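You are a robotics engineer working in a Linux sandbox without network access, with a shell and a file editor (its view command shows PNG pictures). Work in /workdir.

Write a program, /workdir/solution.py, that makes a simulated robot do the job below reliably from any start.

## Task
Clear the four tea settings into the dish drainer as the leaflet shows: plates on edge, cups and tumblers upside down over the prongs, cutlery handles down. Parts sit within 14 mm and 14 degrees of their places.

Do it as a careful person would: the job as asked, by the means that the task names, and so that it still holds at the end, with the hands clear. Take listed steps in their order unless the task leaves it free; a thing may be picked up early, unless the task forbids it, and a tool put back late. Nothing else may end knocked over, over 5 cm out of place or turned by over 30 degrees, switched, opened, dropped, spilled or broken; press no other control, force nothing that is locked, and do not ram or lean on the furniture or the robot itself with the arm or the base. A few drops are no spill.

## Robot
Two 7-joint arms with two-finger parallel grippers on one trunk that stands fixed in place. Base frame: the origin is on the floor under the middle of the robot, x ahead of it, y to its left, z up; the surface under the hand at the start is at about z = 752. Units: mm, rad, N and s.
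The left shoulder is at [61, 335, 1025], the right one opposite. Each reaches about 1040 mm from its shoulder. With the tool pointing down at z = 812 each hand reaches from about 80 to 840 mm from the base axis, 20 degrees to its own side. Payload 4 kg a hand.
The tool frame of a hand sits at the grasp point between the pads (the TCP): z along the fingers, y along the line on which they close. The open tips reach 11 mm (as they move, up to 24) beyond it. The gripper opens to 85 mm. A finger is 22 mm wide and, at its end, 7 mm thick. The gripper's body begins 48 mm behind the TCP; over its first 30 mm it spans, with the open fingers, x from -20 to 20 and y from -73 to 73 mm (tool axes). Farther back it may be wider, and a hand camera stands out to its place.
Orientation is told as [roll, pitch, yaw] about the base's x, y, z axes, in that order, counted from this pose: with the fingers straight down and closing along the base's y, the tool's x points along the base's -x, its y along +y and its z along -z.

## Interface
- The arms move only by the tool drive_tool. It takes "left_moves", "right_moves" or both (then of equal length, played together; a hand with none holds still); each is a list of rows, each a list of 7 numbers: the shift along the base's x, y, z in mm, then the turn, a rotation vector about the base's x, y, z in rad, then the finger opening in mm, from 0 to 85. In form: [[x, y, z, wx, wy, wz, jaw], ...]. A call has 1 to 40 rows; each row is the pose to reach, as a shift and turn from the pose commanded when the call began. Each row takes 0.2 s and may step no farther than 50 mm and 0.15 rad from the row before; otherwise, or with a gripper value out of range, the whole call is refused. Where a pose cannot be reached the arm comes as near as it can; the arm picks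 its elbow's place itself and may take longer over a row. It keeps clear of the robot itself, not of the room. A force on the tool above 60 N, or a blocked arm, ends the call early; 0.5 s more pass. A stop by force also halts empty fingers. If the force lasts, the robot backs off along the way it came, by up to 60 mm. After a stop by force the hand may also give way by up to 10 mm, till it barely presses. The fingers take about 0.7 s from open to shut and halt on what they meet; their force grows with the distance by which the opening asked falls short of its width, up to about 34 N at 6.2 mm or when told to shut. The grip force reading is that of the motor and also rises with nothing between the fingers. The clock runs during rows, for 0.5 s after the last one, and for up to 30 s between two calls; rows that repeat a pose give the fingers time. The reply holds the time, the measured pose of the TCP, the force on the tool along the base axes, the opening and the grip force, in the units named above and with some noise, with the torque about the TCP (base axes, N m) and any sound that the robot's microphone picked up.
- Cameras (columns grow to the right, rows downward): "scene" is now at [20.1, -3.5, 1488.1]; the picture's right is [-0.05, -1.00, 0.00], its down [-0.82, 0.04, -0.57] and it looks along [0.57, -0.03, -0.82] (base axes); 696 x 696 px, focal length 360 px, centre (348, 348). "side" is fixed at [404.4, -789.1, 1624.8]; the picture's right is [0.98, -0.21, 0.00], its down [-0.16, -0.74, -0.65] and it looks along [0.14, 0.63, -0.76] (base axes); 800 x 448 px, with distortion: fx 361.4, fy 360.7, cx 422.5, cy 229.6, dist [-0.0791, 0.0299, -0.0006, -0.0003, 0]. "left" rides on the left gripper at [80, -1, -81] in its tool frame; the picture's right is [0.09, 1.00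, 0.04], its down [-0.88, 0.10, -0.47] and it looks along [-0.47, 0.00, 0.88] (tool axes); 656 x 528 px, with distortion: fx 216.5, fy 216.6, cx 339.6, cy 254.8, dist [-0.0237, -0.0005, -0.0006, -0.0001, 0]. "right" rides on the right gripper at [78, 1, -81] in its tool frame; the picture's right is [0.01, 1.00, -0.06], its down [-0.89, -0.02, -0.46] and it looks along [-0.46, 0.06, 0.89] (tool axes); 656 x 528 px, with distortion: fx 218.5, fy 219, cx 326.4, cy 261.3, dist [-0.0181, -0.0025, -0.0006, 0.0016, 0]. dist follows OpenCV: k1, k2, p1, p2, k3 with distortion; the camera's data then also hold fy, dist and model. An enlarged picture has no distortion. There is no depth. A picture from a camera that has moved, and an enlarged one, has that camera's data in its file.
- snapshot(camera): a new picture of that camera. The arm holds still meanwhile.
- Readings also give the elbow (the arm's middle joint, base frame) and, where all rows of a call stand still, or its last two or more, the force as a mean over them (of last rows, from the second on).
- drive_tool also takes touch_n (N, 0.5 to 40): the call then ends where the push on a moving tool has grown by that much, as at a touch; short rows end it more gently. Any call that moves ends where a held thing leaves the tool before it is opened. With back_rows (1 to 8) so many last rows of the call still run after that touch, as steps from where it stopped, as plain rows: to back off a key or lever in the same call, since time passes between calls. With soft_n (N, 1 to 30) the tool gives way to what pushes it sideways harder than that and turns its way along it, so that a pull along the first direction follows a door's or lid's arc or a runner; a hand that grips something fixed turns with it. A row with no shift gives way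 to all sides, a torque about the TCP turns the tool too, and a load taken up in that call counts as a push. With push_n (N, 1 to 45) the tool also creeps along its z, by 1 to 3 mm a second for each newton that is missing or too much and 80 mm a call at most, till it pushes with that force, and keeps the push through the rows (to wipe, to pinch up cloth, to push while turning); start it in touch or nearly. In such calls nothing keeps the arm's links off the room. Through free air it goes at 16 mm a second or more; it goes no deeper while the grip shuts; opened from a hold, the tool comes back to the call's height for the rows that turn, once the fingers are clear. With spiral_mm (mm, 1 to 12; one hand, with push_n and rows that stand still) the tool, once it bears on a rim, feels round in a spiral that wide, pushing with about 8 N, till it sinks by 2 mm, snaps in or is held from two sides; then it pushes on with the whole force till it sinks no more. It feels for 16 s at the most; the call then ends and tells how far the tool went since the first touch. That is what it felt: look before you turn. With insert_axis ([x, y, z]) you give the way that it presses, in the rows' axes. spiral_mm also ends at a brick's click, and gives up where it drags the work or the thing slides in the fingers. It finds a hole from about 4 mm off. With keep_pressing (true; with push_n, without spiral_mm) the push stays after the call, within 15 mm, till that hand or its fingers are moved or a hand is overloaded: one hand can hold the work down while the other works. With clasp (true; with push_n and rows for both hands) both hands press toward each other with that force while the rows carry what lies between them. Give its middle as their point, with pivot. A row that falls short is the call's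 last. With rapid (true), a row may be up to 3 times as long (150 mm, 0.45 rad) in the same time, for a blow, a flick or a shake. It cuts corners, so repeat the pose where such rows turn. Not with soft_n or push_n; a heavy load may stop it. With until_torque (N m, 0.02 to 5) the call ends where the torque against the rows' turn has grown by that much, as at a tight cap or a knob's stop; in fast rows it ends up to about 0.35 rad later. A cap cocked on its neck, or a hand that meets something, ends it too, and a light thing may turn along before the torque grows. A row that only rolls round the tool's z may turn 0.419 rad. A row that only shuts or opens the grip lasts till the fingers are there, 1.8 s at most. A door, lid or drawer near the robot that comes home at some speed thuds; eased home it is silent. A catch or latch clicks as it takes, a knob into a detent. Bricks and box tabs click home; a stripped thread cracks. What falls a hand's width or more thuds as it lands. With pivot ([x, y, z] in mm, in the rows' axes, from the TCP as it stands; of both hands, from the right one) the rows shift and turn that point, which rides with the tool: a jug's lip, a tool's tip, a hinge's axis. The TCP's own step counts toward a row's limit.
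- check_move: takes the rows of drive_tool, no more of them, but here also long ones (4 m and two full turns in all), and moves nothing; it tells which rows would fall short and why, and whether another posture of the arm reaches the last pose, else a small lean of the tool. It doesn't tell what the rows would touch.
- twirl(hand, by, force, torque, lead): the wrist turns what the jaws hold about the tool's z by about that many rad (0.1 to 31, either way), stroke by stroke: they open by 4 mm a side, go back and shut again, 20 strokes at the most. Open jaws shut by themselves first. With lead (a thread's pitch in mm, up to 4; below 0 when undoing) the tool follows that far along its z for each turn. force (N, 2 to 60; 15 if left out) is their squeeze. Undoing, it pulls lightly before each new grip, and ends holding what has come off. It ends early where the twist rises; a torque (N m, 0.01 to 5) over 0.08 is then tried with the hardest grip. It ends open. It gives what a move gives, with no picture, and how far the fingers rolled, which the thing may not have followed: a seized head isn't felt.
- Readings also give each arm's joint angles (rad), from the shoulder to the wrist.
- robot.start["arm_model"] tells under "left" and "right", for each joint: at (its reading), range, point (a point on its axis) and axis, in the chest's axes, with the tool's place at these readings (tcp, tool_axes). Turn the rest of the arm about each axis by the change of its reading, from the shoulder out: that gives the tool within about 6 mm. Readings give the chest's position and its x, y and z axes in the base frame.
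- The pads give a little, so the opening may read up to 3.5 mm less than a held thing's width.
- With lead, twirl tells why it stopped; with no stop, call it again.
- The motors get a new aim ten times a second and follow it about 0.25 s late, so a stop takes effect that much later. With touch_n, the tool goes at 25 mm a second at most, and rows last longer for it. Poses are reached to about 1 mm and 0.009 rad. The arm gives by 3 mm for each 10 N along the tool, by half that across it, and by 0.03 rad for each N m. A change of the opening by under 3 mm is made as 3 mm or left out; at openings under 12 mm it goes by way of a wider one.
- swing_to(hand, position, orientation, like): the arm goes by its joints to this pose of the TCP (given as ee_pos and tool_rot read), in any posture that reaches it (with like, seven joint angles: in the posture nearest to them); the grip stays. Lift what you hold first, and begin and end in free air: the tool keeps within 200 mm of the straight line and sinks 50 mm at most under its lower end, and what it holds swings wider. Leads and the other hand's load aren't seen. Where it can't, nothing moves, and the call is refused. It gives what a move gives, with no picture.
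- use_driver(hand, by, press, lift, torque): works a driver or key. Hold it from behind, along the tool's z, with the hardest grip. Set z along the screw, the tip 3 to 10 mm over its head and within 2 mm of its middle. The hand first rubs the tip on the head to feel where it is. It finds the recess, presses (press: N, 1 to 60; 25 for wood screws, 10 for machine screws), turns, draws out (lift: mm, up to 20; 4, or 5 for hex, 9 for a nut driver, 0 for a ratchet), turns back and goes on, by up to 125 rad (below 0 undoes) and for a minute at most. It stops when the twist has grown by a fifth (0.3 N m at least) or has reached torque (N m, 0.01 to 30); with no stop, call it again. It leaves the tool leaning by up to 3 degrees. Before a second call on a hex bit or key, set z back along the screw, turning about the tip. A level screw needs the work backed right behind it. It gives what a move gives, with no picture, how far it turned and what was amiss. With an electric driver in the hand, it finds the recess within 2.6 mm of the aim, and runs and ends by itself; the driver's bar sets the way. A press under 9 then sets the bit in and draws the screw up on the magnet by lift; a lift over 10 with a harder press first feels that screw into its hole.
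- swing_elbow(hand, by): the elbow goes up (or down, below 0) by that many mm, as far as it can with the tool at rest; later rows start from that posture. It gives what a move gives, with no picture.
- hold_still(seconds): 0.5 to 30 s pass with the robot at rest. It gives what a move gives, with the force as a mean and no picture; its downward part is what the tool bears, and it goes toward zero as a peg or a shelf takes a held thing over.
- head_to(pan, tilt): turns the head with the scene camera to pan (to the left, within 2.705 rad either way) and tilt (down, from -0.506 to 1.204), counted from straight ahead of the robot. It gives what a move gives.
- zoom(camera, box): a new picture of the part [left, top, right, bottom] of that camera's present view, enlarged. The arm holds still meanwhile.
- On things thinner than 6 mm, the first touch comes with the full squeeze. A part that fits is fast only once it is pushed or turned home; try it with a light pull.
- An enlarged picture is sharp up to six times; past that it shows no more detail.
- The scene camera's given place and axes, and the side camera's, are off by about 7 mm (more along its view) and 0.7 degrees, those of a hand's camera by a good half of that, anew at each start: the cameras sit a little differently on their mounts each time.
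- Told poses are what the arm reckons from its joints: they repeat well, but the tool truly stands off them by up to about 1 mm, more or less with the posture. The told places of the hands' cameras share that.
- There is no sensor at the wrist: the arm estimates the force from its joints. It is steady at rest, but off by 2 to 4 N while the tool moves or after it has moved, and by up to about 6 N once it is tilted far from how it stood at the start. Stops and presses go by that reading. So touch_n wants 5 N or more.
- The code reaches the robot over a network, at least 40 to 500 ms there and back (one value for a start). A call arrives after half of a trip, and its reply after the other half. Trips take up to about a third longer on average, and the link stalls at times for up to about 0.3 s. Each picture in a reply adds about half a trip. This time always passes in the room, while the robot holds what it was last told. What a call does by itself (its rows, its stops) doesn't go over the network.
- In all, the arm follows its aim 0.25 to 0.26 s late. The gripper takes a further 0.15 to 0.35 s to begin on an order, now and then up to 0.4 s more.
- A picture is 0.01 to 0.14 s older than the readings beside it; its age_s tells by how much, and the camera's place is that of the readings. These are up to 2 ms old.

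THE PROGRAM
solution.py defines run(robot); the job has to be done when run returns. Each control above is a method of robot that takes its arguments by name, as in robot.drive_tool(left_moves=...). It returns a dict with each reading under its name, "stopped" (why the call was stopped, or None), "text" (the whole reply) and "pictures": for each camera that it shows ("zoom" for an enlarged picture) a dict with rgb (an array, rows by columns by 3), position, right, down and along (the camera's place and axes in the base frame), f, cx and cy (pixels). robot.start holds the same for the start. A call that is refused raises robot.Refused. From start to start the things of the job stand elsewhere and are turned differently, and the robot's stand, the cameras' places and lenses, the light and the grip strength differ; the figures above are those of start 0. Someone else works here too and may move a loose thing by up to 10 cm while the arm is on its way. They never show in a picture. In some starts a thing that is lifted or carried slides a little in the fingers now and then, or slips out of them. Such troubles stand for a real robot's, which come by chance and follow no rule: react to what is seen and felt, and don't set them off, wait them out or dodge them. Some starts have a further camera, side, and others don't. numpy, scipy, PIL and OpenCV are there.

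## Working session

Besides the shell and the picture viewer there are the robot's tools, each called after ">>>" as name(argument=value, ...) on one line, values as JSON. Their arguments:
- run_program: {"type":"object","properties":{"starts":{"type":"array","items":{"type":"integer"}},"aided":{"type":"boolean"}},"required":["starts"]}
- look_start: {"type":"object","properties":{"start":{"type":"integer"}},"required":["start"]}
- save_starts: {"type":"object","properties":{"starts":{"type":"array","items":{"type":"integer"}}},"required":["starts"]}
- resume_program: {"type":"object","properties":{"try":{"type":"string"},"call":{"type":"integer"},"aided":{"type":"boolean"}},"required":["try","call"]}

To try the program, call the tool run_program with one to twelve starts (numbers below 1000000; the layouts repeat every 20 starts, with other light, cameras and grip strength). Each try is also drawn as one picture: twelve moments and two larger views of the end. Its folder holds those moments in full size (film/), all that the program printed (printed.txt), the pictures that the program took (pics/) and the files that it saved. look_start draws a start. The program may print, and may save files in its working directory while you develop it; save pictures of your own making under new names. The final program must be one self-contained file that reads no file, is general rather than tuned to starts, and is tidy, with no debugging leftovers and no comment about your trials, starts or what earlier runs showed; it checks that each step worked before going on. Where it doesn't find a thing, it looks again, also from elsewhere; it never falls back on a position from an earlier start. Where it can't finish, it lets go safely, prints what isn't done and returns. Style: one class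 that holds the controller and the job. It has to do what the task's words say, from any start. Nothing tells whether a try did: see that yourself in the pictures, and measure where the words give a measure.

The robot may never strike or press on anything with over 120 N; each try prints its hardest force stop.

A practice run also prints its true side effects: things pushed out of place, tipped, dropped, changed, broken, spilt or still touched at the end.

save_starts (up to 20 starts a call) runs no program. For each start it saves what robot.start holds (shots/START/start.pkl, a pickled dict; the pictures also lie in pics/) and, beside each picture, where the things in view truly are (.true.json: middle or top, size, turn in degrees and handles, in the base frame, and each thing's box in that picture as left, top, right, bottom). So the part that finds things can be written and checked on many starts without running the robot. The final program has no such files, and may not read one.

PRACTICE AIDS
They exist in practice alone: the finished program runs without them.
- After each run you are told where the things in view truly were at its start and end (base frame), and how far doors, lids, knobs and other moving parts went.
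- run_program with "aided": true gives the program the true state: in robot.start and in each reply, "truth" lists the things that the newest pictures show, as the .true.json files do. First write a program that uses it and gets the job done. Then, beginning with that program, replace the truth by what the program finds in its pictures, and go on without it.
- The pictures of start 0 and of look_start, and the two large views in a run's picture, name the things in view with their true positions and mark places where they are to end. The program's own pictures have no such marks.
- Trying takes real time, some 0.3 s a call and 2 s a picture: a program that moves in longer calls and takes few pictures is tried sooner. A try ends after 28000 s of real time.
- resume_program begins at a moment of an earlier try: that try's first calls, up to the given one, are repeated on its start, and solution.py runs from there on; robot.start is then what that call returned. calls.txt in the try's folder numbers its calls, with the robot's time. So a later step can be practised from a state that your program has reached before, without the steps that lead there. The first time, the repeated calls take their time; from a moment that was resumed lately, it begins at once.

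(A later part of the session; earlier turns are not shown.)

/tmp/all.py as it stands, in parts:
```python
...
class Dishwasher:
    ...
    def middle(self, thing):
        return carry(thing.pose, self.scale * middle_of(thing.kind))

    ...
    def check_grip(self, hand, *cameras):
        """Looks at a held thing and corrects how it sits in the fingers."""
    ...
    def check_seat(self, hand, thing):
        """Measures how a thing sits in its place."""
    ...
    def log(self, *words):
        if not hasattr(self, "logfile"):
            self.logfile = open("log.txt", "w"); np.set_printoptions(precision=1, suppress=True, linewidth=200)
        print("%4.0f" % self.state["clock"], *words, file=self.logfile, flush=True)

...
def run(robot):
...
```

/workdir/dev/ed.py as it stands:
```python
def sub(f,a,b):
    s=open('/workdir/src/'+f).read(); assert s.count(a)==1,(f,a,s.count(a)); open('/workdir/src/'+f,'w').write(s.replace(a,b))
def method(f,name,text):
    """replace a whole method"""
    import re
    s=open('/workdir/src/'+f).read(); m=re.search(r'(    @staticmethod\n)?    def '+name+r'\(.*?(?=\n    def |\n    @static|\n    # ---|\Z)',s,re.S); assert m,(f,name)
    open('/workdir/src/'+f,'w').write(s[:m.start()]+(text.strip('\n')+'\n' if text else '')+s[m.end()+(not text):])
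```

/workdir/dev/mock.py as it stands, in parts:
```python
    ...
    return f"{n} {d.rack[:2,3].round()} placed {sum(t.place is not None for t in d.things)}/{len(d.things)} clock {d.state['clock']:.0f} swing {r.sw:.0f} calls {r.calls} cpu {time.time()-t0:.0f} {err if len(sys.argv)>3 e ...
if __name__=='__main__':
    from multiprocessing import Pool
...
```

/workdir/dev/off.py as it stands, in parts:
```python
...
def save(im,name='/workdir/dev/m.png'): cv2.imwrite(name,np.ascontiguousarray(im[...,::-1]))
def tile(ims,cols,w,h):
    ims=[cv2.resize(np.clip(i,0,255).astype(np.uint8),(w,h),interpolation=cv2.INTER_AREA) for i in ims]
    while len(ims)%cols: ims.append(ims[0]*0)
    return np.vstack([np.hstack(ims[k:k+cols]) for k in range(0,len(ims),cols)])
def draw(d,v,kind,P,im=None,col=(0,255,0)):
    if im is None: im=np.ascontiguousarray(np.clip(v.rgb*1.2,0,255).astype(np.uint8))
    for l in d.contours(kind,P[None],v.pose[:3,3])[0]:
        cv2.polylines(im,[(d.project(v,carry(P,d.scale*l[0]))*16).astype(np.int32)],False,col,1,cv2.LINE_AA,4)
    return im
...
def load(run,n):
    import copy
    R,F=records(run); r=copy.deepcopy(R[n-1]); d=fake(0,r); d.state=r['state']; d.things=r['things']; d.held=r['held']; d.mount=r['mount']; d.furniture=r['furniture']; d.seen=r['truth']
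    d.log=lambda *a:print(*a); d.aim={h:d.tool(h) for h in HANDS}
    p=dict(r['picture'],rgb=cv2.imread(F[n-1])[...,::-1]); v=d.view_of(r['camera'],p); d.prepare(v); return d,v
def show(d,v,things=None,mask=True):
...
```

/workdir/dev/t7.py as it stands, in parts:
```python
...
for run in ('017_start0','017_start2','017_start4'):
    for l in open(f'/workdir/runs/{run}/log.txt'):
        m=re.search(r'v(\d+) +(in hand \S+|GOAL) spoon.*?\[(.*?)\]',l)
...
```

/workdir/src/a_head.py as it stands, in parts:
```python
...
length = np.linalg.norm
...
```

>>> run_program(starts=[0,1,2,3,4,5,6,7,8,9,20], aided=true)

```text
start 0: the program ran to its end; ended at 660 s after 373 calls; force stops 0; side effects: none; picture: runs/018_start0/film.png
truly, at the start (base frame, mm): dish drainer middle [557.0, -53.0, 799.0], turned -97.0 degrees; blue cake plate middle [429.0, 254.0, 762.0], turned -62.0 degrees; cake fork middle [420.0, 272.0, 773.0], turned 28.0 degrees; coffee spoon middle [437.0, 241.0, 771.0], turned -152.0 degrees; blue cup middle [680.0, 407.0, 778.0], turned -129.0 degrees; yellow tumbler middle [666.0, -493.0, 790.0], turned 95.0 degrees; blue cake plate middle [616.0, 276.0, 762.0], turned -94.0 degrees; cake fork middle [618.0, 295.0, 773.0], turned -4.0 degrees; coffee spoon middle [616.0, 253.0, 772.0], turned 176.0 degrees; blue cup middle [591.0, 414.0, 778.0], turned 96.0 degrees; yellow tumbler middle [572.0, -490.0, 790.0], turned 59.0 degrees; blue cake plate middle [500.0, -371.0, 762.0], turned 3.0 degrees; cake fork middle [480.0, -372.0, 773.0], turned 93.0 degrees; coffee spoon middle [520.0, -370.0, 771.0], turned 93.0 degrees; blue cup middle [444.0, -531.0, 778.0], turned -103.0 degrees; yellow tumbler middle [388.0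, 454.0, 790.0], turned -93.0 degrees
truly, at the end (base frame, mm): dish drainer middle [557.0, -53.0, 799.0], turned -97.0 degrees; blue cake plate middle [429.0, 254.0, 762.0], turned -62.0 degrees; cake fork middle [420.0, 272.0, 773.0], turned 28.0 degrees; coffee spoon middle [437.0, 241.0, 771.0], turned -152.0 degrees; blue cup middle [509.0, -192.0, 789.0], turned -101.0 degrees; yellow tumbler middle [519.0, -95.0, 800.0], turned -140.0 degrees; blue cake plate middle [616.0, 276.0, 762.0], turned -94.0 degrees; cake fork middle [618.0, 295.0, 773.0], turned -4.0 degrees; coffee spoon middle [616.0, 253.0, 772.0], turned 176.0 degrees; blue cup middle [567.0, -196.0, 789.0], turned -102.0 degrees; yellow tumbler middle [453.0, -87.0, 800.0], turned -105.0 degrees; blue cake plate middle [500.0, -371.0, 762.0], turned 3.0 degrees; cake fork middle [480.0, -372.0, 773.0], turned 93.0 degrees; coffee spoon middle [520.0, -370.0, 771.0], turned 93.0 degrees; blue cup middle [440.0, -181.0, 789.0], turned -97.0 degrees; yellow tumbler middle [645.0, -111.0, 800.0], turned 44.0 degrees
placed 8

start 1: the program ran to its end; ended at 638 s after 362 calls; force stops 0; side effects: none; picture: runs/018_start1/film.png
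truly, at the start (base frame, mm): dish drainer middle [506.0, 2.0, 791.0], turned -97.0 degrees; blue cake plate middle [387.0, 323.0, 753.0], turned -60.0 degrees; cake fork middle [377.0, 340.0, 765.0], turned 30.0 degrees; coffee spoon middle [392.0, 316.0, 762.0], turned -147.0 degrees; blue cup middle [439.0, 519.0, 770.0], turned -10.0 degrees; yellow tumbler middle [381.0, 468.0, 781.0], turned 120.0 degrees; blue cake plate middle [585.0, 320.0, 753.0], turned -124.0 degrees; cake fork middle [597.0, 336.0, 765.0], turned -34.0 degrees; coffee spoon middle [574.0, 300.0, 763.0], turned 146.0 degrees; blue cup middle [442.0, -492.0, 770.0], turned -25.0 degrees; yellow tumbler middle [619.0, 505.0, 781.0], turned 85.0 degrees; blue cake plate middle [345.0, -305.0, 753.0], turned 74.0 degrees; cake fork middle [339.0, -324.0, 765.0], turned 164.0 degrees; coffee spoon middle [350.0, -282.0, 763.0], turned -16.0 degrees; blue cup middle [350.0, -448.0, 770.0], turned -108.0 degrees; yellow tumbler middle [534.0, 515.0, 781.0], turned -91.0 degrees
truly, at the end (base frame, mm): dish drainer middle [506.0, 2.0, 791.0], turned -97.0 degrees; blue cake plate middle [387.0, 323.0, 753.0], turned -60.0 degrees; cake fork middle [377.0, 340.0, 765.0], turned 30.0 degrees; coffee spoon middle [392.0, 316.0, 762.0], turned -147.0 degrees; blue cup middle [584.0, -155.0, 780.0], turned -99.0 degrees; yellow tumbler middle [595.0, -57.0, 792.0], turned -153.0 degrees; blue cake plate middle [585.0, 320.0, 753.0], turned -124.0 degrees; cake fork middle [597.0, 336.0, 765.0], turned -34.0 degrees; coffee spoon middle [574.0, 300.0, 763.0], turned 146.0 degrees; blue cup middle [455.0, -137.0, 780.0], turned -97.0 degrees; yellow tumbler middle [466.0, -40.0, 792.0],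 turned -121.0 degrees; blue cake plate middle [345.0, -305.0, 753.0], turned 74.0 degrees; cake fork middle [339.0, -324.0, 765.0], turned 164.0 degrees; coffee spoon middle [350.0, -282.0, 763.0], turned -16.0 degrees; blue cup middle [391.0, -130.0, 780.0], turned -95.0 degrees; yellow tumbler middle [530.0, -49.0, 792.0], turned 44.0 degrees
placed 8

start 2: the program ran to its end; ended at 567 s after 359 calls; force stops 0; side effects: none; picture: runs/018_start2/film.png
truly, at the start (base frame, mm): dish drainer middle [547.0, -59.0, 794.0], turned -99.0 degrees; blue cake plate middle [501.0, 285.0, 755.0], turned -66.0 degrees; cake fork middle [493.0, 303.0, 767.0], turned 24.0 degrees; coffee spoon middle [510.0, 269.0, 765.0], turned -156.0 degrees; blue cup middle [445.0, 430.0, 773.0], turned 111.0 degrees; yellow tumbler middle [701.0, -514.0, 784.0], turned 125.0 degrees; blue cake plate middle [683.0, 267.0, 755.0], turned -104.0 degrees; cake fork middle [688.0, 287.0, 767.0], turned -17.0 degrees; coffee spoon middle [678.0, 246.0, 765.0], turned -14.0 degrees; blue cup middle [678.0, 434.0, 773.0], turned 53.0 degrees; yellow tumbler middle [768.0, 428.0, 784.0], turned 87.0 degrees; blue cake plate middle [427.0, -364.0, 755.0], turned 168.0 degrees; cake fork middle [447.0, -368.0, 767.0], turned -101.0 degrees; coffee spoon middle [406.0, -359.0, 765.0], turned -102.0 degrees; blue cup middle [521.0, 411.0, 773.0], turned -109.0 degrees; yellow tumbler middle [515.0, -509.0, 784.0], turned -85.0 degrees
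truly, at the end (base frame, mm): dish drainer middle [547.0, -59.0, 794.0], turned -99.0 degrees; blue cake plate middle [501.0, 285.0, 755.0], turned -66.0 degrees; cake fork middle [493.0, 303.0, 767.0], turned 24.0 degrees; coffee spoon middle [510.0, 269.0, 765.0], turned -156.0 degrees; blue cup middle [622.0, -223.0, 783.0], turned -102.0 degrees; yellow tumbler middle [572.0, -111.0, 795.0], turned 128.0 degrees; blue cake plate middle [683.0, 267.0, 755.0], turned -104.0 degrees; cake fork middle [688.0, 287.0, 767.0], turned -17.0 degrees; coffee spoon middle [678.0, 246.0, 765.0], turned -14.0 degrees; blue cup middle [490.0, -201.0, 783.0], turned -97.0 degrees; yellow tumbler middle [640.0, -125.0, 795.0], turned -129.0 degrees; blue cake plate middle [427.0, -364.0, 755.0], turned 168.0 degrees; cake fork middle [447.0, -368.0, 767.0], turned -101.0 degrees; coffee spoon middle [406.0, -359.0, 765.0], turned -102.0 degrees; blue cup middle [554.0, -212.0, 783.0], turned -107.0 degrees; yellow tumbler middle [503.0, -100.0, 795.0], turned 42.0 degrees
placed 8

start 3: the program ran to its end; ended at 659 s after 367 calls; force stops 0; side effects: none; picture: runs/018_start3/film.png
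truly, at the start (base frame, mm): dish drainer middle [602.0, -10.0, 798.0], turned -94.0 degrees; blue cake plate middle [582.0, 302.0, 761.0], turned -68.0 degrees; cake fork middle [575.0, 320.0, 772.0], turned 22.0 degrees; coffee spoon middle [589.0, 283.0, 770.0], turned 19.0 degrees; blue cup middle [443.0, -519.0, 777.0], turned -169.0 degrees; yellow tumbler middle [747.0, 426.0, 789.0], turned 82.0 degrees; blue cake plate middle [775.0, 285.0, 761.0], turned -132.0 degrees; cake fork middle [788.0, 299.0, 772.0], turned -42.0 degrees; coffee spoon middle [761.0, 267.0, 771.0], turned 138.0 degrees; blue cup middle [610.0, 443.0, 777.0], turned 42.0 degrees; yellow tumbler middle [828.0, 460.0, 789.0], turned 36.0 degrees; blue cake plate middle [504.0, -328.0, 761.0], turned -84.0 degrees; cake fork middle [502.0, -309.0, 771.0], turned -5.0 degrees; coffee spoon middle [506.0, -348.0, 770.0], turned 6.0 degrees; blue cup middle [654.0, -498.0, 777.0], turned 123.0 degrees; yellow tumbler middle [519.0, 476.0, 789.0], turned -132.0 degrees
truly, at the end (base frame, mm): dish drainer middle [602.0, -10.0, 798.0], turned -94.0 degrees; blue cake plate middle [582.0, 302.0, 761.0], turned -68.0 degrees; cake fork middle [575.0, 320.0, 772.0], turned 22.0 degrees; coffee spoon middle [589.0, 283.0, 770.0], turned 19.0 degrees; blue cup middle [491.0, -144.0, 788.0], turned -98.0 degrees; yellow tumbler middle [629.0, -58.0, 799.0], turned 160.0 degrees; blue cake plate middle [775.0, 285.0, 761.0], turned -132.0 degrees; cake fork middle [788.0, 299.0, 772.0], turned -42.0 degrees; coffee spoon middle [761.0, 267.0, 771.0], turned 138.0 degrees; blue cup middle [683.0, -158.0, 788.0], turned -93.0 degrees; yellow tumbler middle [565.0, -55.0, 799.0], turned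 -132.0 degrees; blue cake plate middle [504.0, -328.0, 761.0], turned -84.0 degrees; cake fork middle [502.0, -309.0, 771.0], turned -5.0 degrees; coffee spoon middle [506.0, -348.0, 770.0], turned 6.0 degrees; blue cup middle [625.0, -154.0, 788.0], turned -94.0 degrees; yellow tumbler middle [693.0, -64.0, 799.0], turned 58.0 degrees
placed 8

start 4: the program ran to its end; ended at 725 s after 477 calls; force stops 0; side effects: none; picture: runs/018_start4/film.png
truly, at the start (base frame, mm): dish drainer middle [546.0, 9.0, 799.0], turned -81.0 degrees; blue cake plate middle [490.0, 320.0, 759.0], turned -75.0 degrees; cake fork middle [485.0, 340.0, 771.0], turned 15.0 degrees; coffee spoon middle [496.0, 299.0, 770.0], turned 21.0 degrees; blue cup middle [435.0, 525.0, 777.0], turned 108.0 degrees; yellow tumbler middle [535.0, 488.0, 789.0], turned 92.0 degrees; blue cake plate middle [683.0, 334.0, 759.0], turned -117.0 degrees; cake fork middle [693.0, 352.0, 771.0], turned -27.0 degrees; coffee spoon middle [674.0, 315.0, 770.0], turned -27.0 degrees; blue cup middle [631.0, 464.0, 777.0], turned 44.0 degrees; yellow tumbler middle [724.0, 474.0, 789.0], turned 53.0 degrees; blue cake plate middle [435.0, -330.0, 759.0], turned -91.0 degrees; cake fork middle [435.0, -310.0, 771.0], turned -1.0 degrees; coffee spoon middle [434.0, -351.0, 770.0], turned -1.0 degrees; blue cup middle [568.0, -455.0, 777.0], turned 89.0 degrees; yellow tumbler middle [389.0, -443.0, 789.0], turned -142.0 degrees
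truly, at the end (base frame, mm): dish drainer middle [546.0, 9.0, 799.0], turned -81.0 degrees; blue cake plate middle [572.0, 195.0, 842.0], turned 7.0 degrees; cake fork middle [475.0, 55.0, 828.0], turned 100.0 degrees; coffee spoon middle [428.0, 43.0, 821.0], turned 101.0 degrees; blue cup middle [435.0, 525.0, 777.0], turned 108.0 degrees; yellow tumbler middle [535.0, 488.0, 789.0], turned 92.0 degrees; blue cake plate middle [579.0, 146.0, 841.0], turned -171.0 degrees; cake fork middle [468.0, 99.0, 828.0], turned 106.0 degrees; coffee spoon middle [421.0, 87.0, 820.0], turned 96.0 degrees; blue cup middle [631.0, 464.0, 777.0], turned 44.0 degrees; yellow tumbler middle [724.0, 474.0, 789.0], turned 53.0 degrees; blue cake plate middle [587.0, 98.0, 841.0], turned 7.0 degrees; cake fork middle [455.0, 189.0, 826.0], turned 99.0 degrees; coffee spoon middle [408.0, 176.0, 821.0], turned 84.0 degrees; blue cup middle [568.0, -455.0, 777.0], turned 89.0 degrees; yellow tumbler middle [389.0, -443.0, 789.0], turned -142.0 degrees
placed 12

start 5: the program ran to its end; ended at 822 s after 467 calls; force stops 0; side effects: none; picture: runs/018_start5/film.png
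truly, at the start (base frame, mm): dish drainer middle [543.0, 35.0, 808.0], turned -91.0 degrees; blue cake plate middle [402.0, 347.0, 770.0], turned -77.0 degrees; cake fork middle [398.0, 366.0, 782.0], turned 13.0 degrees; coffee spoon middle [407.0, 331.0, 779.0], turned -167.0 degrees; blue cup middle [570.0, 513.0, 787.0], turned -49.0 degrees; yellow tumbler middle [476.0, 489.0, 798.0], turned 105.0 degrees; blue cake plate middle [603.0, 343.0, 770.0], turned -115.0 degrees; cake fork middle [611.0, 361.0, 782.0], turned -25.0 degrees; coffee spoon middle [594.0, 321.0, 780.0], turned 155.0 degrees; blue cup middle [668.0, 529.0, 787.0], turned -33.0 degrees; yellow tumbler middle [344.0, 469.0, 798.0], turned 68.0 degrees; blue cake plate middle [417.0, -273.0, 770.0], turned -110.0 degrees; cake fork middle [424.0, -255.0, 782.0], turned -20.0 degrees; coffee spoon middle [409.0, -292.0, 780.0], turned -20.0 degrees; blue cup middle [370.0, -458.0, 787.0], turned -108.0 degrees; yellow tumbler middle [482.0, -474.0, 798.0], turned -97.0 degrees
truly, at the end (base frame, mm): dish drainer middle [543.0, 34.0, 808.0], turned -91.0 degrees; blue cake plate middle [596.0, 206.0, 849.0], turned -1.0 degrees; cake fork middle [483.0, 90.0, 834.0], turned 84.0 degrees; coffee spoon middle [436.0, 85.0, 828.0], turned 87.0 degrees; blue cup middle [570.0, 513.0, 787.0], turned -49.0 degrees; yellow tumbler middle [476.0, 489.0, 798.0], turned 105.0 degrees; blue cake plate middle [595.0, 159.0, 849.0], turned -158.0 degrees; cake fork middle [484.0, 132.0, 836.0], turned 81.0 degrees; coffee spoon middle [437.0, 128.0, 829.0], turned 90.0 degrees; blue cup middle [668.0, 529.0, 787.0], turned -33.0 degrees; yellow tumbler middle [344.0, 469.0, 798.0], turned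 68.0 degrees; blue cake plate middle [595.0, 112.0, 848.0], turned 2.0 degrees; cake fork middle [484.0, 219.0, 835.0], turned 86.0 degrees; coffee spoon middle [437.0, 214.0, 829.0], turned 86.0 degrees; blue cup middle [370.0, -458.0, 787.0], turned -108.0 degrees; yellow tumbler middle [482.0, -474.0, 798.0], turned -97.0 degrees
placed 12

start 6: the program ran to its end; ended at 964 s after 541 calls; force stops 0; side effects: none; picture: runs/018_start6/film.png
truly, at the start (base frame, mm): dish drainer middle [515.0, -94.0, 789.0], turned -91.0 degrees; blue cake plate middle [357.0, 262.0, 751.0], turned -84.0 degrees; cake fork middle [355.0, 282.0, 763.0], turned 6.0 degrees; coffee spoon middle [360.0, 246.0, 761.0], turned -174.0 degrees; blue cup middle [569.0, -564.0, 768.0], turned 93.0 degrees; yellow tumbler middle [424.0, 360.0, 779.0], turned 123.0 degrees; blue cake plate middle [561.0, 267.0, 751.0], turned -94.0 degrees; cake fork middle [563.0, 287.0, 763.0], turned -4.0 degrees; coffee spoon middle [561.0, 244.0, 761.0], turned 176.0 degrees; blue cup middle [502.0, 397.0, 768.0], turned 83.0 degrees; yellow tumbler middle [572.0, 388.0, 779.0], turned 120.0 degrees; blue cake plate middle [413.0, -386.0, 751.0], turned -88.0 degrees; cake fork middle [413.0, -366.0, 763.0], turned 2.0 degrees; coffee spoon middle [413.0, -406.0, 761.0], turned 2.0 degrees; blue cup middle [496.0, -574.0, 768.0], turned 71.0 degrees; yellow tumbler middle [290.0, 385.0, 779.0], turned -103.0 degrees
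truly, at the end (base frame, mm): dish drainer middle [515.0, -93.0, 789.0], turned -91.0 degrees; blue cake plate middle [569.0, 78.0, 829.0], turned 1.0 degrees; cake fork middle [456.0, -38.0, 817.0], turned 81.0 degrees; coffee spoon middle [409.0, -42.0, 809.0], turned 86.0 degrees; blue cup middle [569.0, -564.0, 768.0], turned 93.0 degrees; yellow tumbler middle [424.0, 360.0, 779.0], turned 123.0 degrees; blue cake plate middle [568.0, 31.0, 829.0], turned 7.0 degrees; cake fork middle [455.0, 5.0, 816.0], turned 83.0 degrees; coffee spoon middle [410.0, 1.0, 809.0], turned 90.0 degrees; blue cup middle [502.0, 397.0, 768.0], turned 83.0 degrees; yellow tumbler middle [572.0, 388.0, 779.0], turned 120.0 degrees; blue cake plate middle [567.0, -15.0, 829.0], turned 53.0 degrees; cake fork middle [456.0, 91.0, 817.0], turned 92.0 degrees; coffee spoon middle [411.0, 87.0, 810.0], turned 86.0 degrees; blue cup middle [496.0, -574.0, 768.0], turned 71.0 degrees; yellow tumbler middle [290.0, 385.0, 779.0], turned -103.0 degrees
placed 12

start 7: the program ran to its end; ended at 810 s after 480 calls; force stops 0; side effects: none; picture: runs/018_start7/film.png
truly, at the start (base frame, mm): dish drainer middle [657.0, -59.0, 802.0], turned -92.0 degrees; blue cake plate middle [556.0, 253.0, 765.0], turned -75.0 degrees; cake fork middle [551.0, 272.0, 776.0], turned 15.0 degrees; coffee spoon middle [561.0, 237.0, 774.0], turned -165.0 degrees; blue cup middle [779.0, -531.0, 782.0], turned -83.0 degrees; yellow tumbler middle [716.0, 389.0, 793.0], turned 123.0 degrees; blue cake plate middle [766.0, 248.0, 765.0], turned -91.0 degrees; cake fork middle [766.0, 268.0, 776.0], turned -1.0 degrees; coffee spoon middle [765.0, 228.0, 774.0], turned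 -7.0 degrees; blue cup middle [622.0, 387.0, 782.0], turned 38.0 degrees; yellow tumbler middle [804.0, 386.0, 793.0], turned 89.0 degrees; blue cake plate middle [566.0, -389.0, 765.0], turned -93.0 degrees; cake fork middle [568.0, -370.0, 776.0], turned -3.0 degrees; coffee spoon middle [565.0, -410.0, 774.0], turned -3.0 degrees; blue cup middle [542.0, -540.0, 782.0], turned -95.0 degrees; yellow tumbler middle [623.0, -538.0, 793.0], turned -104.0 degrees
truly, at the end (base frame, mm): dish drainer middle [657.0, -59.0, 802.0], turned -92.0 degrees; blue cake plate middle [716.0, 111.0, 843.0], turned 176.0 degrees; cake fork middle [600.0, -2.0, 829.0], turned 82.0 degrees; coffee spoon middle [552.0, -6.0, 824.0], turned 81.0 degrees; blue cup middle [779.0, -531.0, 782.0], turned -83.0 degrees; yellow tumbler middle [716.0, 389.0, 793.0], turned 123.0 degrees; blue cake plate middle [714.0, 64.0, 843.0], turned 179.0 degrees; cake fork middle [601.0, 40.0, 831.0], turned 74.0 degrees; coffee spoon middle [554.0, 37.0, 823.0], turned 85.0 degrees; blue cup middle [622.0, 387.0, 782.0], turned 38.0 degrees; yellow tumbler middle [804.0, 386.0, 793.0], turned 89.0 degrees; blue cake plate middle [712.0, 17.0, 844.0], turned 176.0 degrees; cake fork middle [605.0, 127.0, 829.0], turned 77.0 degrees; coffee spoon middle [557.0, 124.0, 824.0], turned 87.0 degrees; blue cup middle [542.0, -540.0, 782.0], turned -95.0 degrees; yellow tumbler middle [623.0, -538.0, 793.0], turned -104.0 degrees
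placed 12

start 8: the program ran to its end; ended at 923 s after 523 calls; force stops 0; side effects: tea plate2 is still touched; picture: runs/018_start8/film.png
truly, at the start (base frame, mm): dish drainer middle [590.0, 90.0, 790.0], turned -86.0 degrees; blue cake plate middle [466.0, 386.0, 752.0], turned -176.0 degrees; cake fork middle [486.0, 387.0, 764.0], turned -87.0 degrees; coffee spoon middle [452.0, 384.0, 762.0], turned 94.0 degrees; blue cup middle [751.0, 614.0, 769.0], turned 9.0 degrees; yellow tumbler middle [657.0, -370.0, 781.0], turned 118.0 degrees; blue cake plate middle [662.0, 396.0, 752.0], turned -118.0 degrees; cake fork middle [671.0, 413.0, 764.0], turned -28.0 degrees; coffee spoon middle [652.0, 374.0, 762.0], turned 152.0 degrees; blue cup middle [580.0, -348.0, 769.0], turned -166.0 degrees; yellow tumbler middle [607.0, 544.0, 781.0], turned 81.0 degrees; blue cake plate middle [487.0, -242.0, 752.0], turned 89.0 degrees; cake fork middle [486.0, -262.0, 764.0], turned 175.0 degrees; coffee spoon middle [488.0, -221.0, 762.0], turned 179.0 degrees; blue cup middle [500.0, -376.0, 769.0], turned -90.0 degrees; yellow tumbler middle [463.0, 522.0, 781.0], turned -100.0 degrees
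truly, at the end (base frame, mm): dish drainer middle [590.0, 90.0, 790.0], turned -86.0 degrees; blue cake plate middle [632.0, 267.0, 831.0], turned -178.0 degrees; cake fork middle [527.0, 141.0, 819.0], turned 88.0 degrees; coffee spoon middle [480.0, 133.0, 812.0], turned 93.0 degrees; blue cup middle [751.0, 614.0, 769.0], turned 9.0 degrees; yellow tumbler middle [657.0, -370.0, 781.0], turned 118.0 degrees; blue cake plate middle [635.0, 220.0, 831.0], turned -176.0 degrees; cake fork middle [523.0, 184.0, 819.0], turned 109.0 degrees; coffee spoon middle [477.0, 176.0, 812.0], turned 96.0 degrees; blue cup middle [580.0, -348.0, 769.0], turned -166.0 degrees; yellow tumbler middle [607.0, 544.0, 781.0], turned 81.0 degrees; blue cake plate middle [631.0, 176.0, 998.0], turned 14.0 degrees; cake fork middle [517.0, 272.0, 817.0], turned 95.0 degrees; coffee spoon middle [469.0, 263.0, 812.0], turned 78.0 degrees; blue cup middle [500.0, -376.0, 769.0], turned -90.0 degrees; yellow tumbler middle [463.0, 522.0, 781.0], turned -100.0 degrees
placed 10

start 9: the program ran to its end; ended at 738 s after 465 calls; force stops 0; side effects: none; picture: runs/018_start9/film.png
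truly, at the start (base frame, mm): dish drainer middle [479.0, -72.0, 802.0], turned -90.0 degrees; blue cake plate middle [366.0, 255.0, 763.0], turned 24.0 degrees; cake fork middle [347.0, 247.0, 775.0], turned 114.0 degrees; coffee spoon middle [383.0, 263.0, 773.0], turned -66.0 degrees; blue cup middle [671.0, -520.0, 780.0], turned 156.0 degrees; yellow tumbler middle [420.0, 408.0, 792.0], turned 114.0 degrees; blue cake plate middle [545.0, 250.0, 763.0], turned -102.0 degrees; cake fork middle [549.0, 270.0, 775.0], turned -12.0 degrees; coffee spoon middle [544.0, 238.0, 772.0], turned 164.0 degrees; blue cup middle [515.0, 450.0, 780.0], turned 89.0 degrees; yellow tumbler middle [602.0, 440.0, 792.0], turned 85.0 degrees; blue cake plate middle [401.0, -404.0, 763.0], turned -84.0 degrees; cake fork middle [399.0, -384.0, 775.0], turned 6.0 degrees; coffee spoon middle [403.0, -425.0, 773.0], turned 6.0 degrees; blue cup middle [507.0, -507.0, 780.0], turned 60.0 degrees; yellow tumbler middle [416.0, -539.0, 792.0], turned -92.0 degrees
truly, at the end (base frame, mm): dish drainer middle [479.0, -72.0, 802.0], turned -90.0 degrees; blue cake plate middle [533.0, 105.0, 843.0], turned 145.0 degrees; cake fork middle [415.0, -17.0, 831.0], turned 94.0 degrees; coffee spoon middle [367.0, -21.0, 824.0], turned 91.0 degrees; blue cup middle [671.0, -520.0, 780.0], turned 156.0 degrees; yellow tumbler middle [420.0, 408.0, 792.0], turned 114.0 degrees; blue cake plate middle [533.0, 56.0, 844.0], turned -6.0 degrees; cake fork middle [416.0, 28.0, 830.0], turned 87.0 degrees; coffee spoon middle [367.0, 23.0, 823.0], turned 95.0 degrees; blue cup middle [515.0, 450.0, 780.0], turned 89.0 degrees; yellow tumbler middle [602.0, 440.0, 792.0], turned 85.0 degrees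; blue cake plate middle [532.0, 8.0, 843.0], turned -2.0 degrees; cake fork middle [417.0, 117.0, 831.0], turned 75.0 degrees; coffee spoon middle [370.0, 112.0, 824.0], turned 96.0 degrees; blue cup middle [507.0, -507.0, 780.0], turned 60.0 degrees; yellow tumbler middle [416.0, -539.0, 792.0], turned -92.0 degrees
placed 12

start 20: the program ran to its end; ended at 145 s after 118 calls; force stops 0; side effects: tea spoon0 is still touched; tea fork2 is still touched; picture: runs/018_start20/film.png
truly, at the start (base frame, mm): dish drainer middle [557.0, -53.0, 799.0], turned -97.0 degrees; blue cake plate middle [429.0, 254.0, 762.0], turned -62.0 degrees; cake fork middle [420.0, 272.0, 773.0], turned 28.0 degrees; coffee spoon middle [437.0, 241.0, 771.0], turned -152.0 degrees; blue cup middle [680.0, 407.0, 778.0], turned -129.0 degrees; yellow tumbler middle [666.0, -493.0, 790.0], turned 95.0 degrees; blue cake plate middle [616.0, 276.0, 762.0], turned -94.0 degrees; cake fork middle [618.0, 295.0, 773.0], turned -4.0 degrees; coffee spoon middle [616.0, 253.0, 772.0], turned 176.0 degrees; blue cup middle [591.0, 414.0, 778.0], turned 96.0 degrees; yellow tumbler middle [572.0, -490.0, 790.0], turned 59.0 degrees; blue cake plate middle [500.0, -371.0, 762.0], turned 3.0 degrees; cake fork middle [480.0, -372.0, 773.0], turned 93.0 degrees; coffee spoon middle [520.0, -370.0, 771.0], turned 93.0 degrees; blue cup middle [444.0, -531.0, 778.0], turned -103.0 degrees; yellow tumbler middle [388.0, 454.0, 790.0], turned -93.0 degrees
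truly, at the end (base frame, mm): dish drainer middle [557.0, -53.0, 799.0], turned -97.0 degrees; blue cake plate middle [429.0, 254.0, 762.0], turned -62.0 degrees; cake fork middle [420.0, 272.0, 773.0], turned 28.0 degrees; coffee spoon middle [388.0, 364.0, 1009.0], turned 160.0 degrees; blue cup middle [680.0, 407.0, 778.0], turned -129.0 degrees; yellow tumbler middle [666.0, -493.0, 790.0], turned 95.0 degrees; blue cake plate middle [616.0, 276.0, 762.0], turned -94.0 degrees; cake fork middle [618.0, 295.0, 773.0], turned -4.0 degrees; coffee spoon middle [616.0, 253.0, 772.0], turned 176.0 degrees; blue cup middle [591.0, 414.0, 778.0], turned 96.0 degrees; yellow tumbler middle [572.0, -490.0, 790.0], turned 59.0 degrees; blue cake plate middle [500.0, -371.0, 762.0], turned 3.0 degrees; cake fork middle [409.0, -353.0, 1010.0], turned 40.0 degrees; coffee spoon middle [520.0, -370.0, 771.0], turned 93.0 degrees; blue cup middle [444.0, -531.0, 778.0], turned -103.0 degrees; yellow tumbler middle [388.0, 454.0, 790.0], turned -93.0 degrees
placed 0
```

```bash
cd /workdir
for s in 0 1 2 3 4 5 6 7 8 9; do grep -H "TROUBLE\|sound" runs/018_start$s/log.txt | cut -c10-130; done
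python3 - <<'E'
import re
for s in range(4,10):
    L=open(f'runs/018_start{s}/log.txt').read().split('\n'); out=[]
    for i,l in enumerate(L):
        if 'seated at' in l: m=re.search(r'seated at (\S+) \[.*, (\S+)\] (.*)',l)
        if 'SEAT' in l and 'plate' not in l:
            f=re.search(r'FIT \S+ (\S+) .*?t(\d+)(?: \| err (\[.*?\]) y(\S+) t(\d+))?',L[i-1])
            a=[[round(float(x)) for x in g.split()] for g in re.findall(r'\[(.*?)\]',l)]
            out.append(f"{l.split()[2][0]}{l.split()[3]} {m[3].replace(' ','')} s{f[1]} {a[0][0]},{a[0][1]},{a[0][2]} r{a[1][0]},{a[1][1]},{a[1][2]} T{f[5]}")
    print(s,' | '.join(out))
E
```

```text
start6/log.txt: 762 TROUBLE a plate did not go down into its place
start6/log.txt: 777 TROUBLE a plate did not go down into its place
start6/log.txt: 792 TROUBLE a plate did not go down into its place
start6/log.txt: 806 TROUBLE a plate did not go down into its place
start6/log.txt: 820 TROUBLE a plate did not go down into its place
start6/log.txt: 833 TROUBLE a plate did not go down into its place
start6/log.txt: 846 TROUBLE a plate did not go down into its place
start7/log.txt: 672 TROUBLE something is no longer where it was
start8/log.txt: 770 TROUBLE a plate did not go down into its place
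start8/log.txt: 836 TROUBLE a plate did not go down into its place
start8/log.txt: 850 TROUBLE a plate did not go down into its place
start8/log.txt: 865 TROUBLE a plate did not go down into its place
start8/log.txt: 880 TROUBLE a plate did not go down into its place
start8/log.txt: 894 TROUBLE a plate did not go down into its place
start8/log.txt: 908 TROUBLE a plate did not go down into its place
start8/log.txt: 923 TROUBLE a plate did not go down into its place
4 s3 (3,1.5,3) s0.55 -5,0,1 r0,0,-3 T93 | s2 (6,-0.5,3) s0.65 -6,0,0 r0,-3,-3 T96 | s0 (3,-0.5,9) s0.60 -6,0,1 r0,-1,-1 T93 | s1 (6,-0.5,3) s0.59 -6,1,0 r1,-4,-4 T93 | f3 (3,-0.5,9) s0.66 -10,0,3 r2,-4,7 T95 | f2 (3,-0.5,0) s0.62 -10,0,0 r0,-2,1 T93 | f0 (6,1.5,0) s0.69 -10,0,2 r1,-14,1 T101 | f1 (6,-0.5,9) s0.70 -10,-1,0 r-1,-5,2 T93
5 s3 (6,1.5,0) s0.57 -8,1,0 r0,-2,1 T98 | s2 (3,1.5,3) s0.60 -6,1,0 r0,-1,-1 T94 | s0 (6,-0.5,9) s0.53 -5,0,1 r0,-2,-1 T95 | s1 (6,-0.5,9) s0.52 -7,-1,-1 r-2,-2,1 T95 | f3 (6,-0.5,9) s0.66 -10,0,-1 r-1,-11,-2 T101 | f2 (3,-0.5,9) s0.76 -9,0,2 r-1,-6,2 T94 | f0 (6,-0.5,0) s0.78 -9,0,1 r-1,-11,3 T99 | f1 (3,-0.5,0) s0.70 -9,0,2 r-1,-7,3 T94
6 s3 (6,1.5,3) s0.47 -11,-1,1 r-2,2,2 T98 | s2 (6,1.5,3) s0.51 -6,0,0 r0,-4,-4 T97 | s0 (3,1.5,0) s0.51 -6,0,0 r0,-1,0 T93 | s1 (3,-0.5,3) s0.44 -5,0,1 r0,0,-2 T97 | f3 (3,1.5,9) s0.69 -9,0,1 r-1,-6,1 T95 | f2 (6,-0.5,0) s0.67 -9,-1,1 r-2,-8,11 T97 | f0 (6,1.5,0) s0.69 -8,-2,0 r-3,-9,3 T96 | f1 (6,1.5,9) s0.66 -10,-1,0 r-1,-8,2 T97
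7 s3 (3,-0.5,3) s0.61 -6,0,1 r0,2,0 T91 | s2 (6,-0.5,9) s0.63 -6,0,0 r0,-3,-2 T97 | s0 (3,-0.5,9) s0.64 -7,0,1 r0,1,0 T93 | s1 (3,1.5,0) s0.59 -6,1,0 r1,-2,-4 T93 | f3 (6,1.5,3) s0.57 -12,1,1 r0,-8,-3 T101 | f2 (3,1.5,9) s0.72 -10,-2,2 r-4,-3,9 T94 | f0 (3,-0.5,3) s0.71 -6,-4,0 r-10,-18,7 T101 | f1 (3,1.5,0) s0.68 -10,0,0 r0,-10,0 T94
8 s3 (6,-0.5,9) s0.63 -6,1,-1 r0,-2,-2 T96 | s2 (3,1.5,3) s0.55 -4,2,2 r1,-2,1 T94 | s0 (3,-0.5,3) s0.53 -5,-1,0 r0,0,-3 T92 | s1 (6,-0.5,3) s0.49 -7,0,0 r0,-5,2 T92 | f3 (6,-0.5,0) s0.74 -9,2,0 r0,-7,2 T97 | f2 (6,1.5,9) s0.74 -9,0,1 r2,-7,2 T96 | f0 (3,1.5,9) s0.75 -8,-2,0 r-1,-16,0 T101 | f1 (3,-0.5,0) s0.74 -10,1,0 r1,-4,1 T96
9 s3 (3,-0.5,0) s0.61 -6,-1,0 r0,2,0 T92 | s2 (6,-0.5,0) s0.70 -6,-1,0 r0,-2,-5 T95 | s0 (3,-0.5,3) s0.62 -6,1,1 r0,1,0 T92 | s1 (6,-0.5,3) s0.41 -4,-1,3 r1,-1,-1 T95 | f3 (3,-0.5,0) s0.73 -8,0,0 r0,-4,1 T93 | f2 (6,1.5,0) s0.75 -9,-2,1 r-2,-10,4 T98 | f0 (3,-0.5,0) s0.89 -10,0,2 r-2,-5,4 T94 | f1 (3,-0.5,3) s0.69 -10,-1,3 r-2,-9,7 T98
```

```bash
cd /workdir; for s in 6 8; do awk '/===== plate/{p=1} p' runs/018_start$s/log.txt | grep -v "refit\|=====\|short:\|TROUBLE" | sed 's/  */ /g' | cut -c1-150 | sed -n 1,$((s==6?27:23))p; echo; done
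```

```text
 680 pick left rim cost 0.3 z [-0.5 0.1 -0.9] jaw 22 [-0.1 0.9 -0.6 1.4 0.3 1.5 1.2]
 689 gripped 12.8 want 4.0 [0.6, -2.3, 3.3]
 693 place left 0 cost 1.7 z [ 0.2 0.3 -0.9] [ 0.6 0.6 -0.1 0.9 0.4 1.7 -0.7]
 700 v95 FIT plate 0.87 [567. 76. 921.] y-179 t91 | err [-2.5 1.1 0.8] y-2 t90 d [-1.5 0.9 0.5 0.6 -0. -1.2] 0 0.78 0.94
 709 seated at -1.6 [-2.3, -1.4, 6.4] (3, 1.5, 9)
 720 v97 FIT plate 0.88 [570. 78. 829.] y163 t87 | err [ 0.2 0.5 -0.4] y1 t87 d [ 2.2 1.3 -2.8 -3.2 0. 0.9] 0 0.57 1.00
 720 SEAT plate 0 [-3.4 1.4 -4.1] [-0. -3.1 0.9]
 725 pick left rim cost 0.6 z [-0.2 0.5 -0.9] jaw 22 [ 0.5 1.1 0.3 0.8 0.1 1.6 -0.8]
 734 gripped 12.8 want 4.0 [-1.0, -3.7, 3.9]
 738 place left 1 cost 2.3 z [ 0.3 0.3 -0.9] [ 0.5 0.7 -0.7 1. 0.8 1.6 2.1]
 752 v101 FIT plate 0.73 [574. 25. 913.] y-163 t97 | err [ 5.7 -4.3 -8. ] y-3 t90 d [ 5.5 -4.1 -7. 6.5 -0.2 0.7] 0 0.70 0.25
 760 seated at 18.3 [1.8, -5.1, -5.5] (6, -0.5, 3)
 762 place left 1 cost 0.4 z [ 0.3 0.2 -0.9] [ 0.4 0.6 -0.7 1.2 0.8 1.5 2. ]
 766 v103 FIT plate 0.67 [571. 31. 921.] y179 t90 | err [ 9.6 -5.1 -8.5] y25 t84 d [ 3.4 0.2 -1.5 -0.2 0. 0.3] 0 0.81 0.32
 775 seated at 20.4 [0.9, -2.9, -3.6] (3, -0.5, 0)
 777 place left 1 cost 0.4 z [ 0.3 0.2 -0.9] [ 0.4 0.6 -0.7 1.2 0.8 1.5 2. ]
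 781 v105 FIT plate 0.66 [566. 31. 922.] y180 t90 | err [ 8.4 -4.8 -8.9] y22 t85 d [-0.5 -0.2 -0.6 -0.1 0. 0.1] 0 0.80 0.30
 790 seated at 16.5 [-0.5, -4.0, -4.7] (6, -0.5, 0)
 792 place left 1 cost 0.4 z [ 0.3 0.2 -0.9] [ 0.4 0.6 -0.7 1.2 0.8 1.5 2.1]
 795 v107 FIT plate 0.63 [564. 32. 924.] y180 t91 | err [ 5.6 -4.4 -8.3] y23 t84 d [-3. 0.3 0.4 0.4 -0. -0.5] 0 0.79 0.25
 804 seated at 19.9 [1.5, -4.8, -5.4] (6, 1.5, 0)
 806 place left 1 cost 0.4 z [ 0.3 0.2 -0.9] [ 0.4 0.6 -0.7 1.1 0.8 1.5 2. ]
 810 v109 FIT plate 0.64 [570. 31. 920.] y179 t90 | err [ 8.5 -5.4 -11.1] y24 t84 d [ 2.9 -0.4 -2.2 -0.2 0. 0.3] 0 0.79 0.30
 818 seated at 14.5 [-1.1, -2.4, -5.8] (3, 1.5, 9)
 820 place left 1 cost 0.4 z [ 0.3 0.2 -0.9] [ 0.4 0.6 -0.7 1.2 0.8 1.5 2. ]
 824 v111 FIT plate 0.67 [569. 29. 921.] y177 t89 | err [ 11.2 -5.5 -11.3] y24 t84 d [ 1.7 0.3 -0.5 -0.9 0. 1.1] 0 0.84 0.25
 832 seated at 51.0 [-2.2, -1.1, -0.4] (3, 1.5, 3)

 671 pick left rim cost 0.3 z [ 0.2 -0.4 -0.9] jaw 22 [-0.9 0.6 -0.2 2. -0.6 0.8 -2.5]
 680 gripped 11.5 want 4.0 [-0.1, -0.9, 3.7]
 684 place left 0 cost 3.2 z [ 0.3 0.3 -0.9] [ 0.2 0.4 -0.2 1.3 -2.6 -1.3 -0.7]
 702 v95 FIT plate 0.77 [632. 270. 914.] y-175 t90 | err [ 4.4 3.2 -4.2] y-176 t91 d [ 3.3 5.7 -9.8 0.2 -0. -0.1] 0 0.82 0.68
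 711 seated at -3.3 [-0.9, -1.0, 1.9] (3, 1.5, 3)
 721 v97 FIT plate 0.72 [630. 267. 832.] y177 t88 | err [-2.2 0. 0.6] y-178 t87 d [ 0.1 2.6 -0.8 -2. -0.1 -0.4] 0 0.71 0.72
 721 SEAT plate 0 [-2.8 -0. -3.2] [-0. -2.1 -0.3]
 732 pick left rim cost 0.1 z [ 0.6 -0.3 -0.7] jaw 22 [-0.7 0.7 -0.2 2.1 -1.7 0.6 -2.1]
 740 gripped 7.9 want 4.0 [-0.1, -1.0, 3.7]
 744 place left 1 cost 2.8 z [ 0.3 0.3 -0.9] [ 0.3 0.5 -0.2 1.2 -2.6 -1.3 -0.7]
 760 v101 FIT plate 0.63 [638. 217. 923.] y-154 t97 | err [ 3.3 -5. 2.8] y-177 t92 d [ 5.2 -1.1 -1.2 7.6 0.6 3. ] 0 0.82 0.25
 768 seated at 38.6 [-0.8, -2.4, -2.3] (6, -0.5, 3)
 770 place left 1 cost 1.3 z [ 0.2 0.2 -1. ] [-0. 0.6 -0.7 1. -2.5 -1.6 -0.6]
 775 v103 FIT plate 0.80 [629. 223. 917.] y155 t85 | err [ 0.3 1.5 -3.6] y-178 t84 d [-3.6 5.5 -6.6 -5.1 -0.2 -2.6] 0 0.75 0.83
 784 seated at -4.8 [-1.1, -0.8, -1.2] (3, -0.5, 9)
 793 v105 FIT plate 0.70 [633. 220. 833.] y169 t87 | err [-2.2 0.2 2.2] y-176 t87 d [-0.2 2.6 1.7 -2.4 -0.2 -0.2] 0 0.80 0.67
 793 SEAT plate 1 [-2.8 0.1 -1.6] [-0. -2.5 -0.2]
 801 pick right rim cost 0.1 z [ 0.5 -0.5 -0.7] jaw 22 [ 0.3 1. -1. 2. 1.3 1.7 1.8]
 809 gripped 7.7 want 4.0 [1.7, 1.6, 2.3]
 814 place right 2 cost 1.3 z [ 0.3 0.3 -0.9] [ 0.4 0.9 -1. 0.7 0.8 1.3 2.2]
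 824 v109 FIT plate 0.67 [642. 170. 919.] y-157 t96 | err [ 6.7 -3. -0.9] y3 t91 d [ 5.5 -0.8 -4.9 5.8 0.4 3.3] 0 0.79 0.43
 834 seated at 16.4 [2.1, -0.7, -2.4] (6, -0.5, 9)
 836 place right 2 cost 0.8 z [ 0.5 0.2 -0.9] [ 0.5 0.8 -1. 0.9 1.1 1.3 1.9]
```

```bash
cd /workdir && export OMP_NUM_THREADS=1 && cat > dev/sf.py <<'E'
from off import *
import re
# show the views of a FIT line with the pose before (red) and after (green), as refitted by the present code
def replay(run,n,quiet=False):
    L=[l for l in open(f'/workdir/runs/{run}/log.txt')]; i=next(i for i,l in enumerate(L) if f' v{n} FIT' in l); l=L[i]
    cnt=len(l.split(']')[-1].split())-1; V=[load(run,k) for k in range(n-cnt+1,n+1)]; d=V[-1][0]; V=[v for _,v in V]; it=iter(V)
    d.look=d.look_from_above=lambda *a:next(it); d.drive=lambda *a,**k:True; d.nview=n; d.out=[]
    d.log=lambda *a:d.out.append(re.sub(' +',' ',' '.join(str(x) for x in a))); np.set_printoptions(precision=1)
    c=np.array([float(x) for x in re.search(r'\[(.*?)\]',l)[1].split()]); t=min([t for t in d.things if t.pose is not None and t.kind==l.split()[3]],key=lambda t:length(d.middle(t)-c)); old=t.pose
    try:
        if t.place is not None: d.check_seat(V[0].camera,t)
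        else: d.check_grip(V[0].camera,*[v.camera for v in V[:-1]])
    except RuntimeError as e: d.out.append(str(e))
    if not quiet: print(*d.out,sep='\n')
    return d,V,t,old
if __name__=='__main__':
    ims=[]
    for a in sys.argv[2:]:
        if 'start' in a: run=a; continue
        d,V,t,old=replay(run,int(a))
        for v in V:
            im=draw(d,v,t.kind,old,show(d,v,[t]),(255,60,0)); cv2.putText(im,run[-2:]+':'+a,(5,25),0,.9,(255,255,0),2); ims.append(im)
    c=int(sys.argv[1]); w=min(656,1800//c); save(tile(ims,c,w,int(w*.85)))
E
python3 -W ignore dev/sf.py 4 018_start6 95 101 018_start8 95 109
```

```text
 v95 FIT plate 0.88 [569. 76. 920.] y179 t90 | err [-0.9 1. -0.1] y-2 t90 d [ 0.1 0.9 -0.4 0.3 -0. -1.6] 0 0.79 0.96
 v101 FIT plate 0.73 [572. 25. 915.] y-163 t97 | err [ 3.5 -4.3 -5.8] y-3 t90 d [ 3.3 -4.1 -4.8 6.5 -0.2 0.8] 0 0.82 0.25
 v95 FIT plate 0.77 [632. 270. 912.] y-175 t91 | err [ 3.8 3.5 -6.2] y-176 t91 d [ 2.6 6. -11.7 0.5 0. -0.6] 0 0.82 0.68
 v109 FIT plate 0.67 [646. 171. 920.] y-158 t96 | err [11.5 -2.3 -0.1] y3 t91 d [10.3 -0.1 -4.2 5.4 0.4 3.8] 0 0.79 0.44
```

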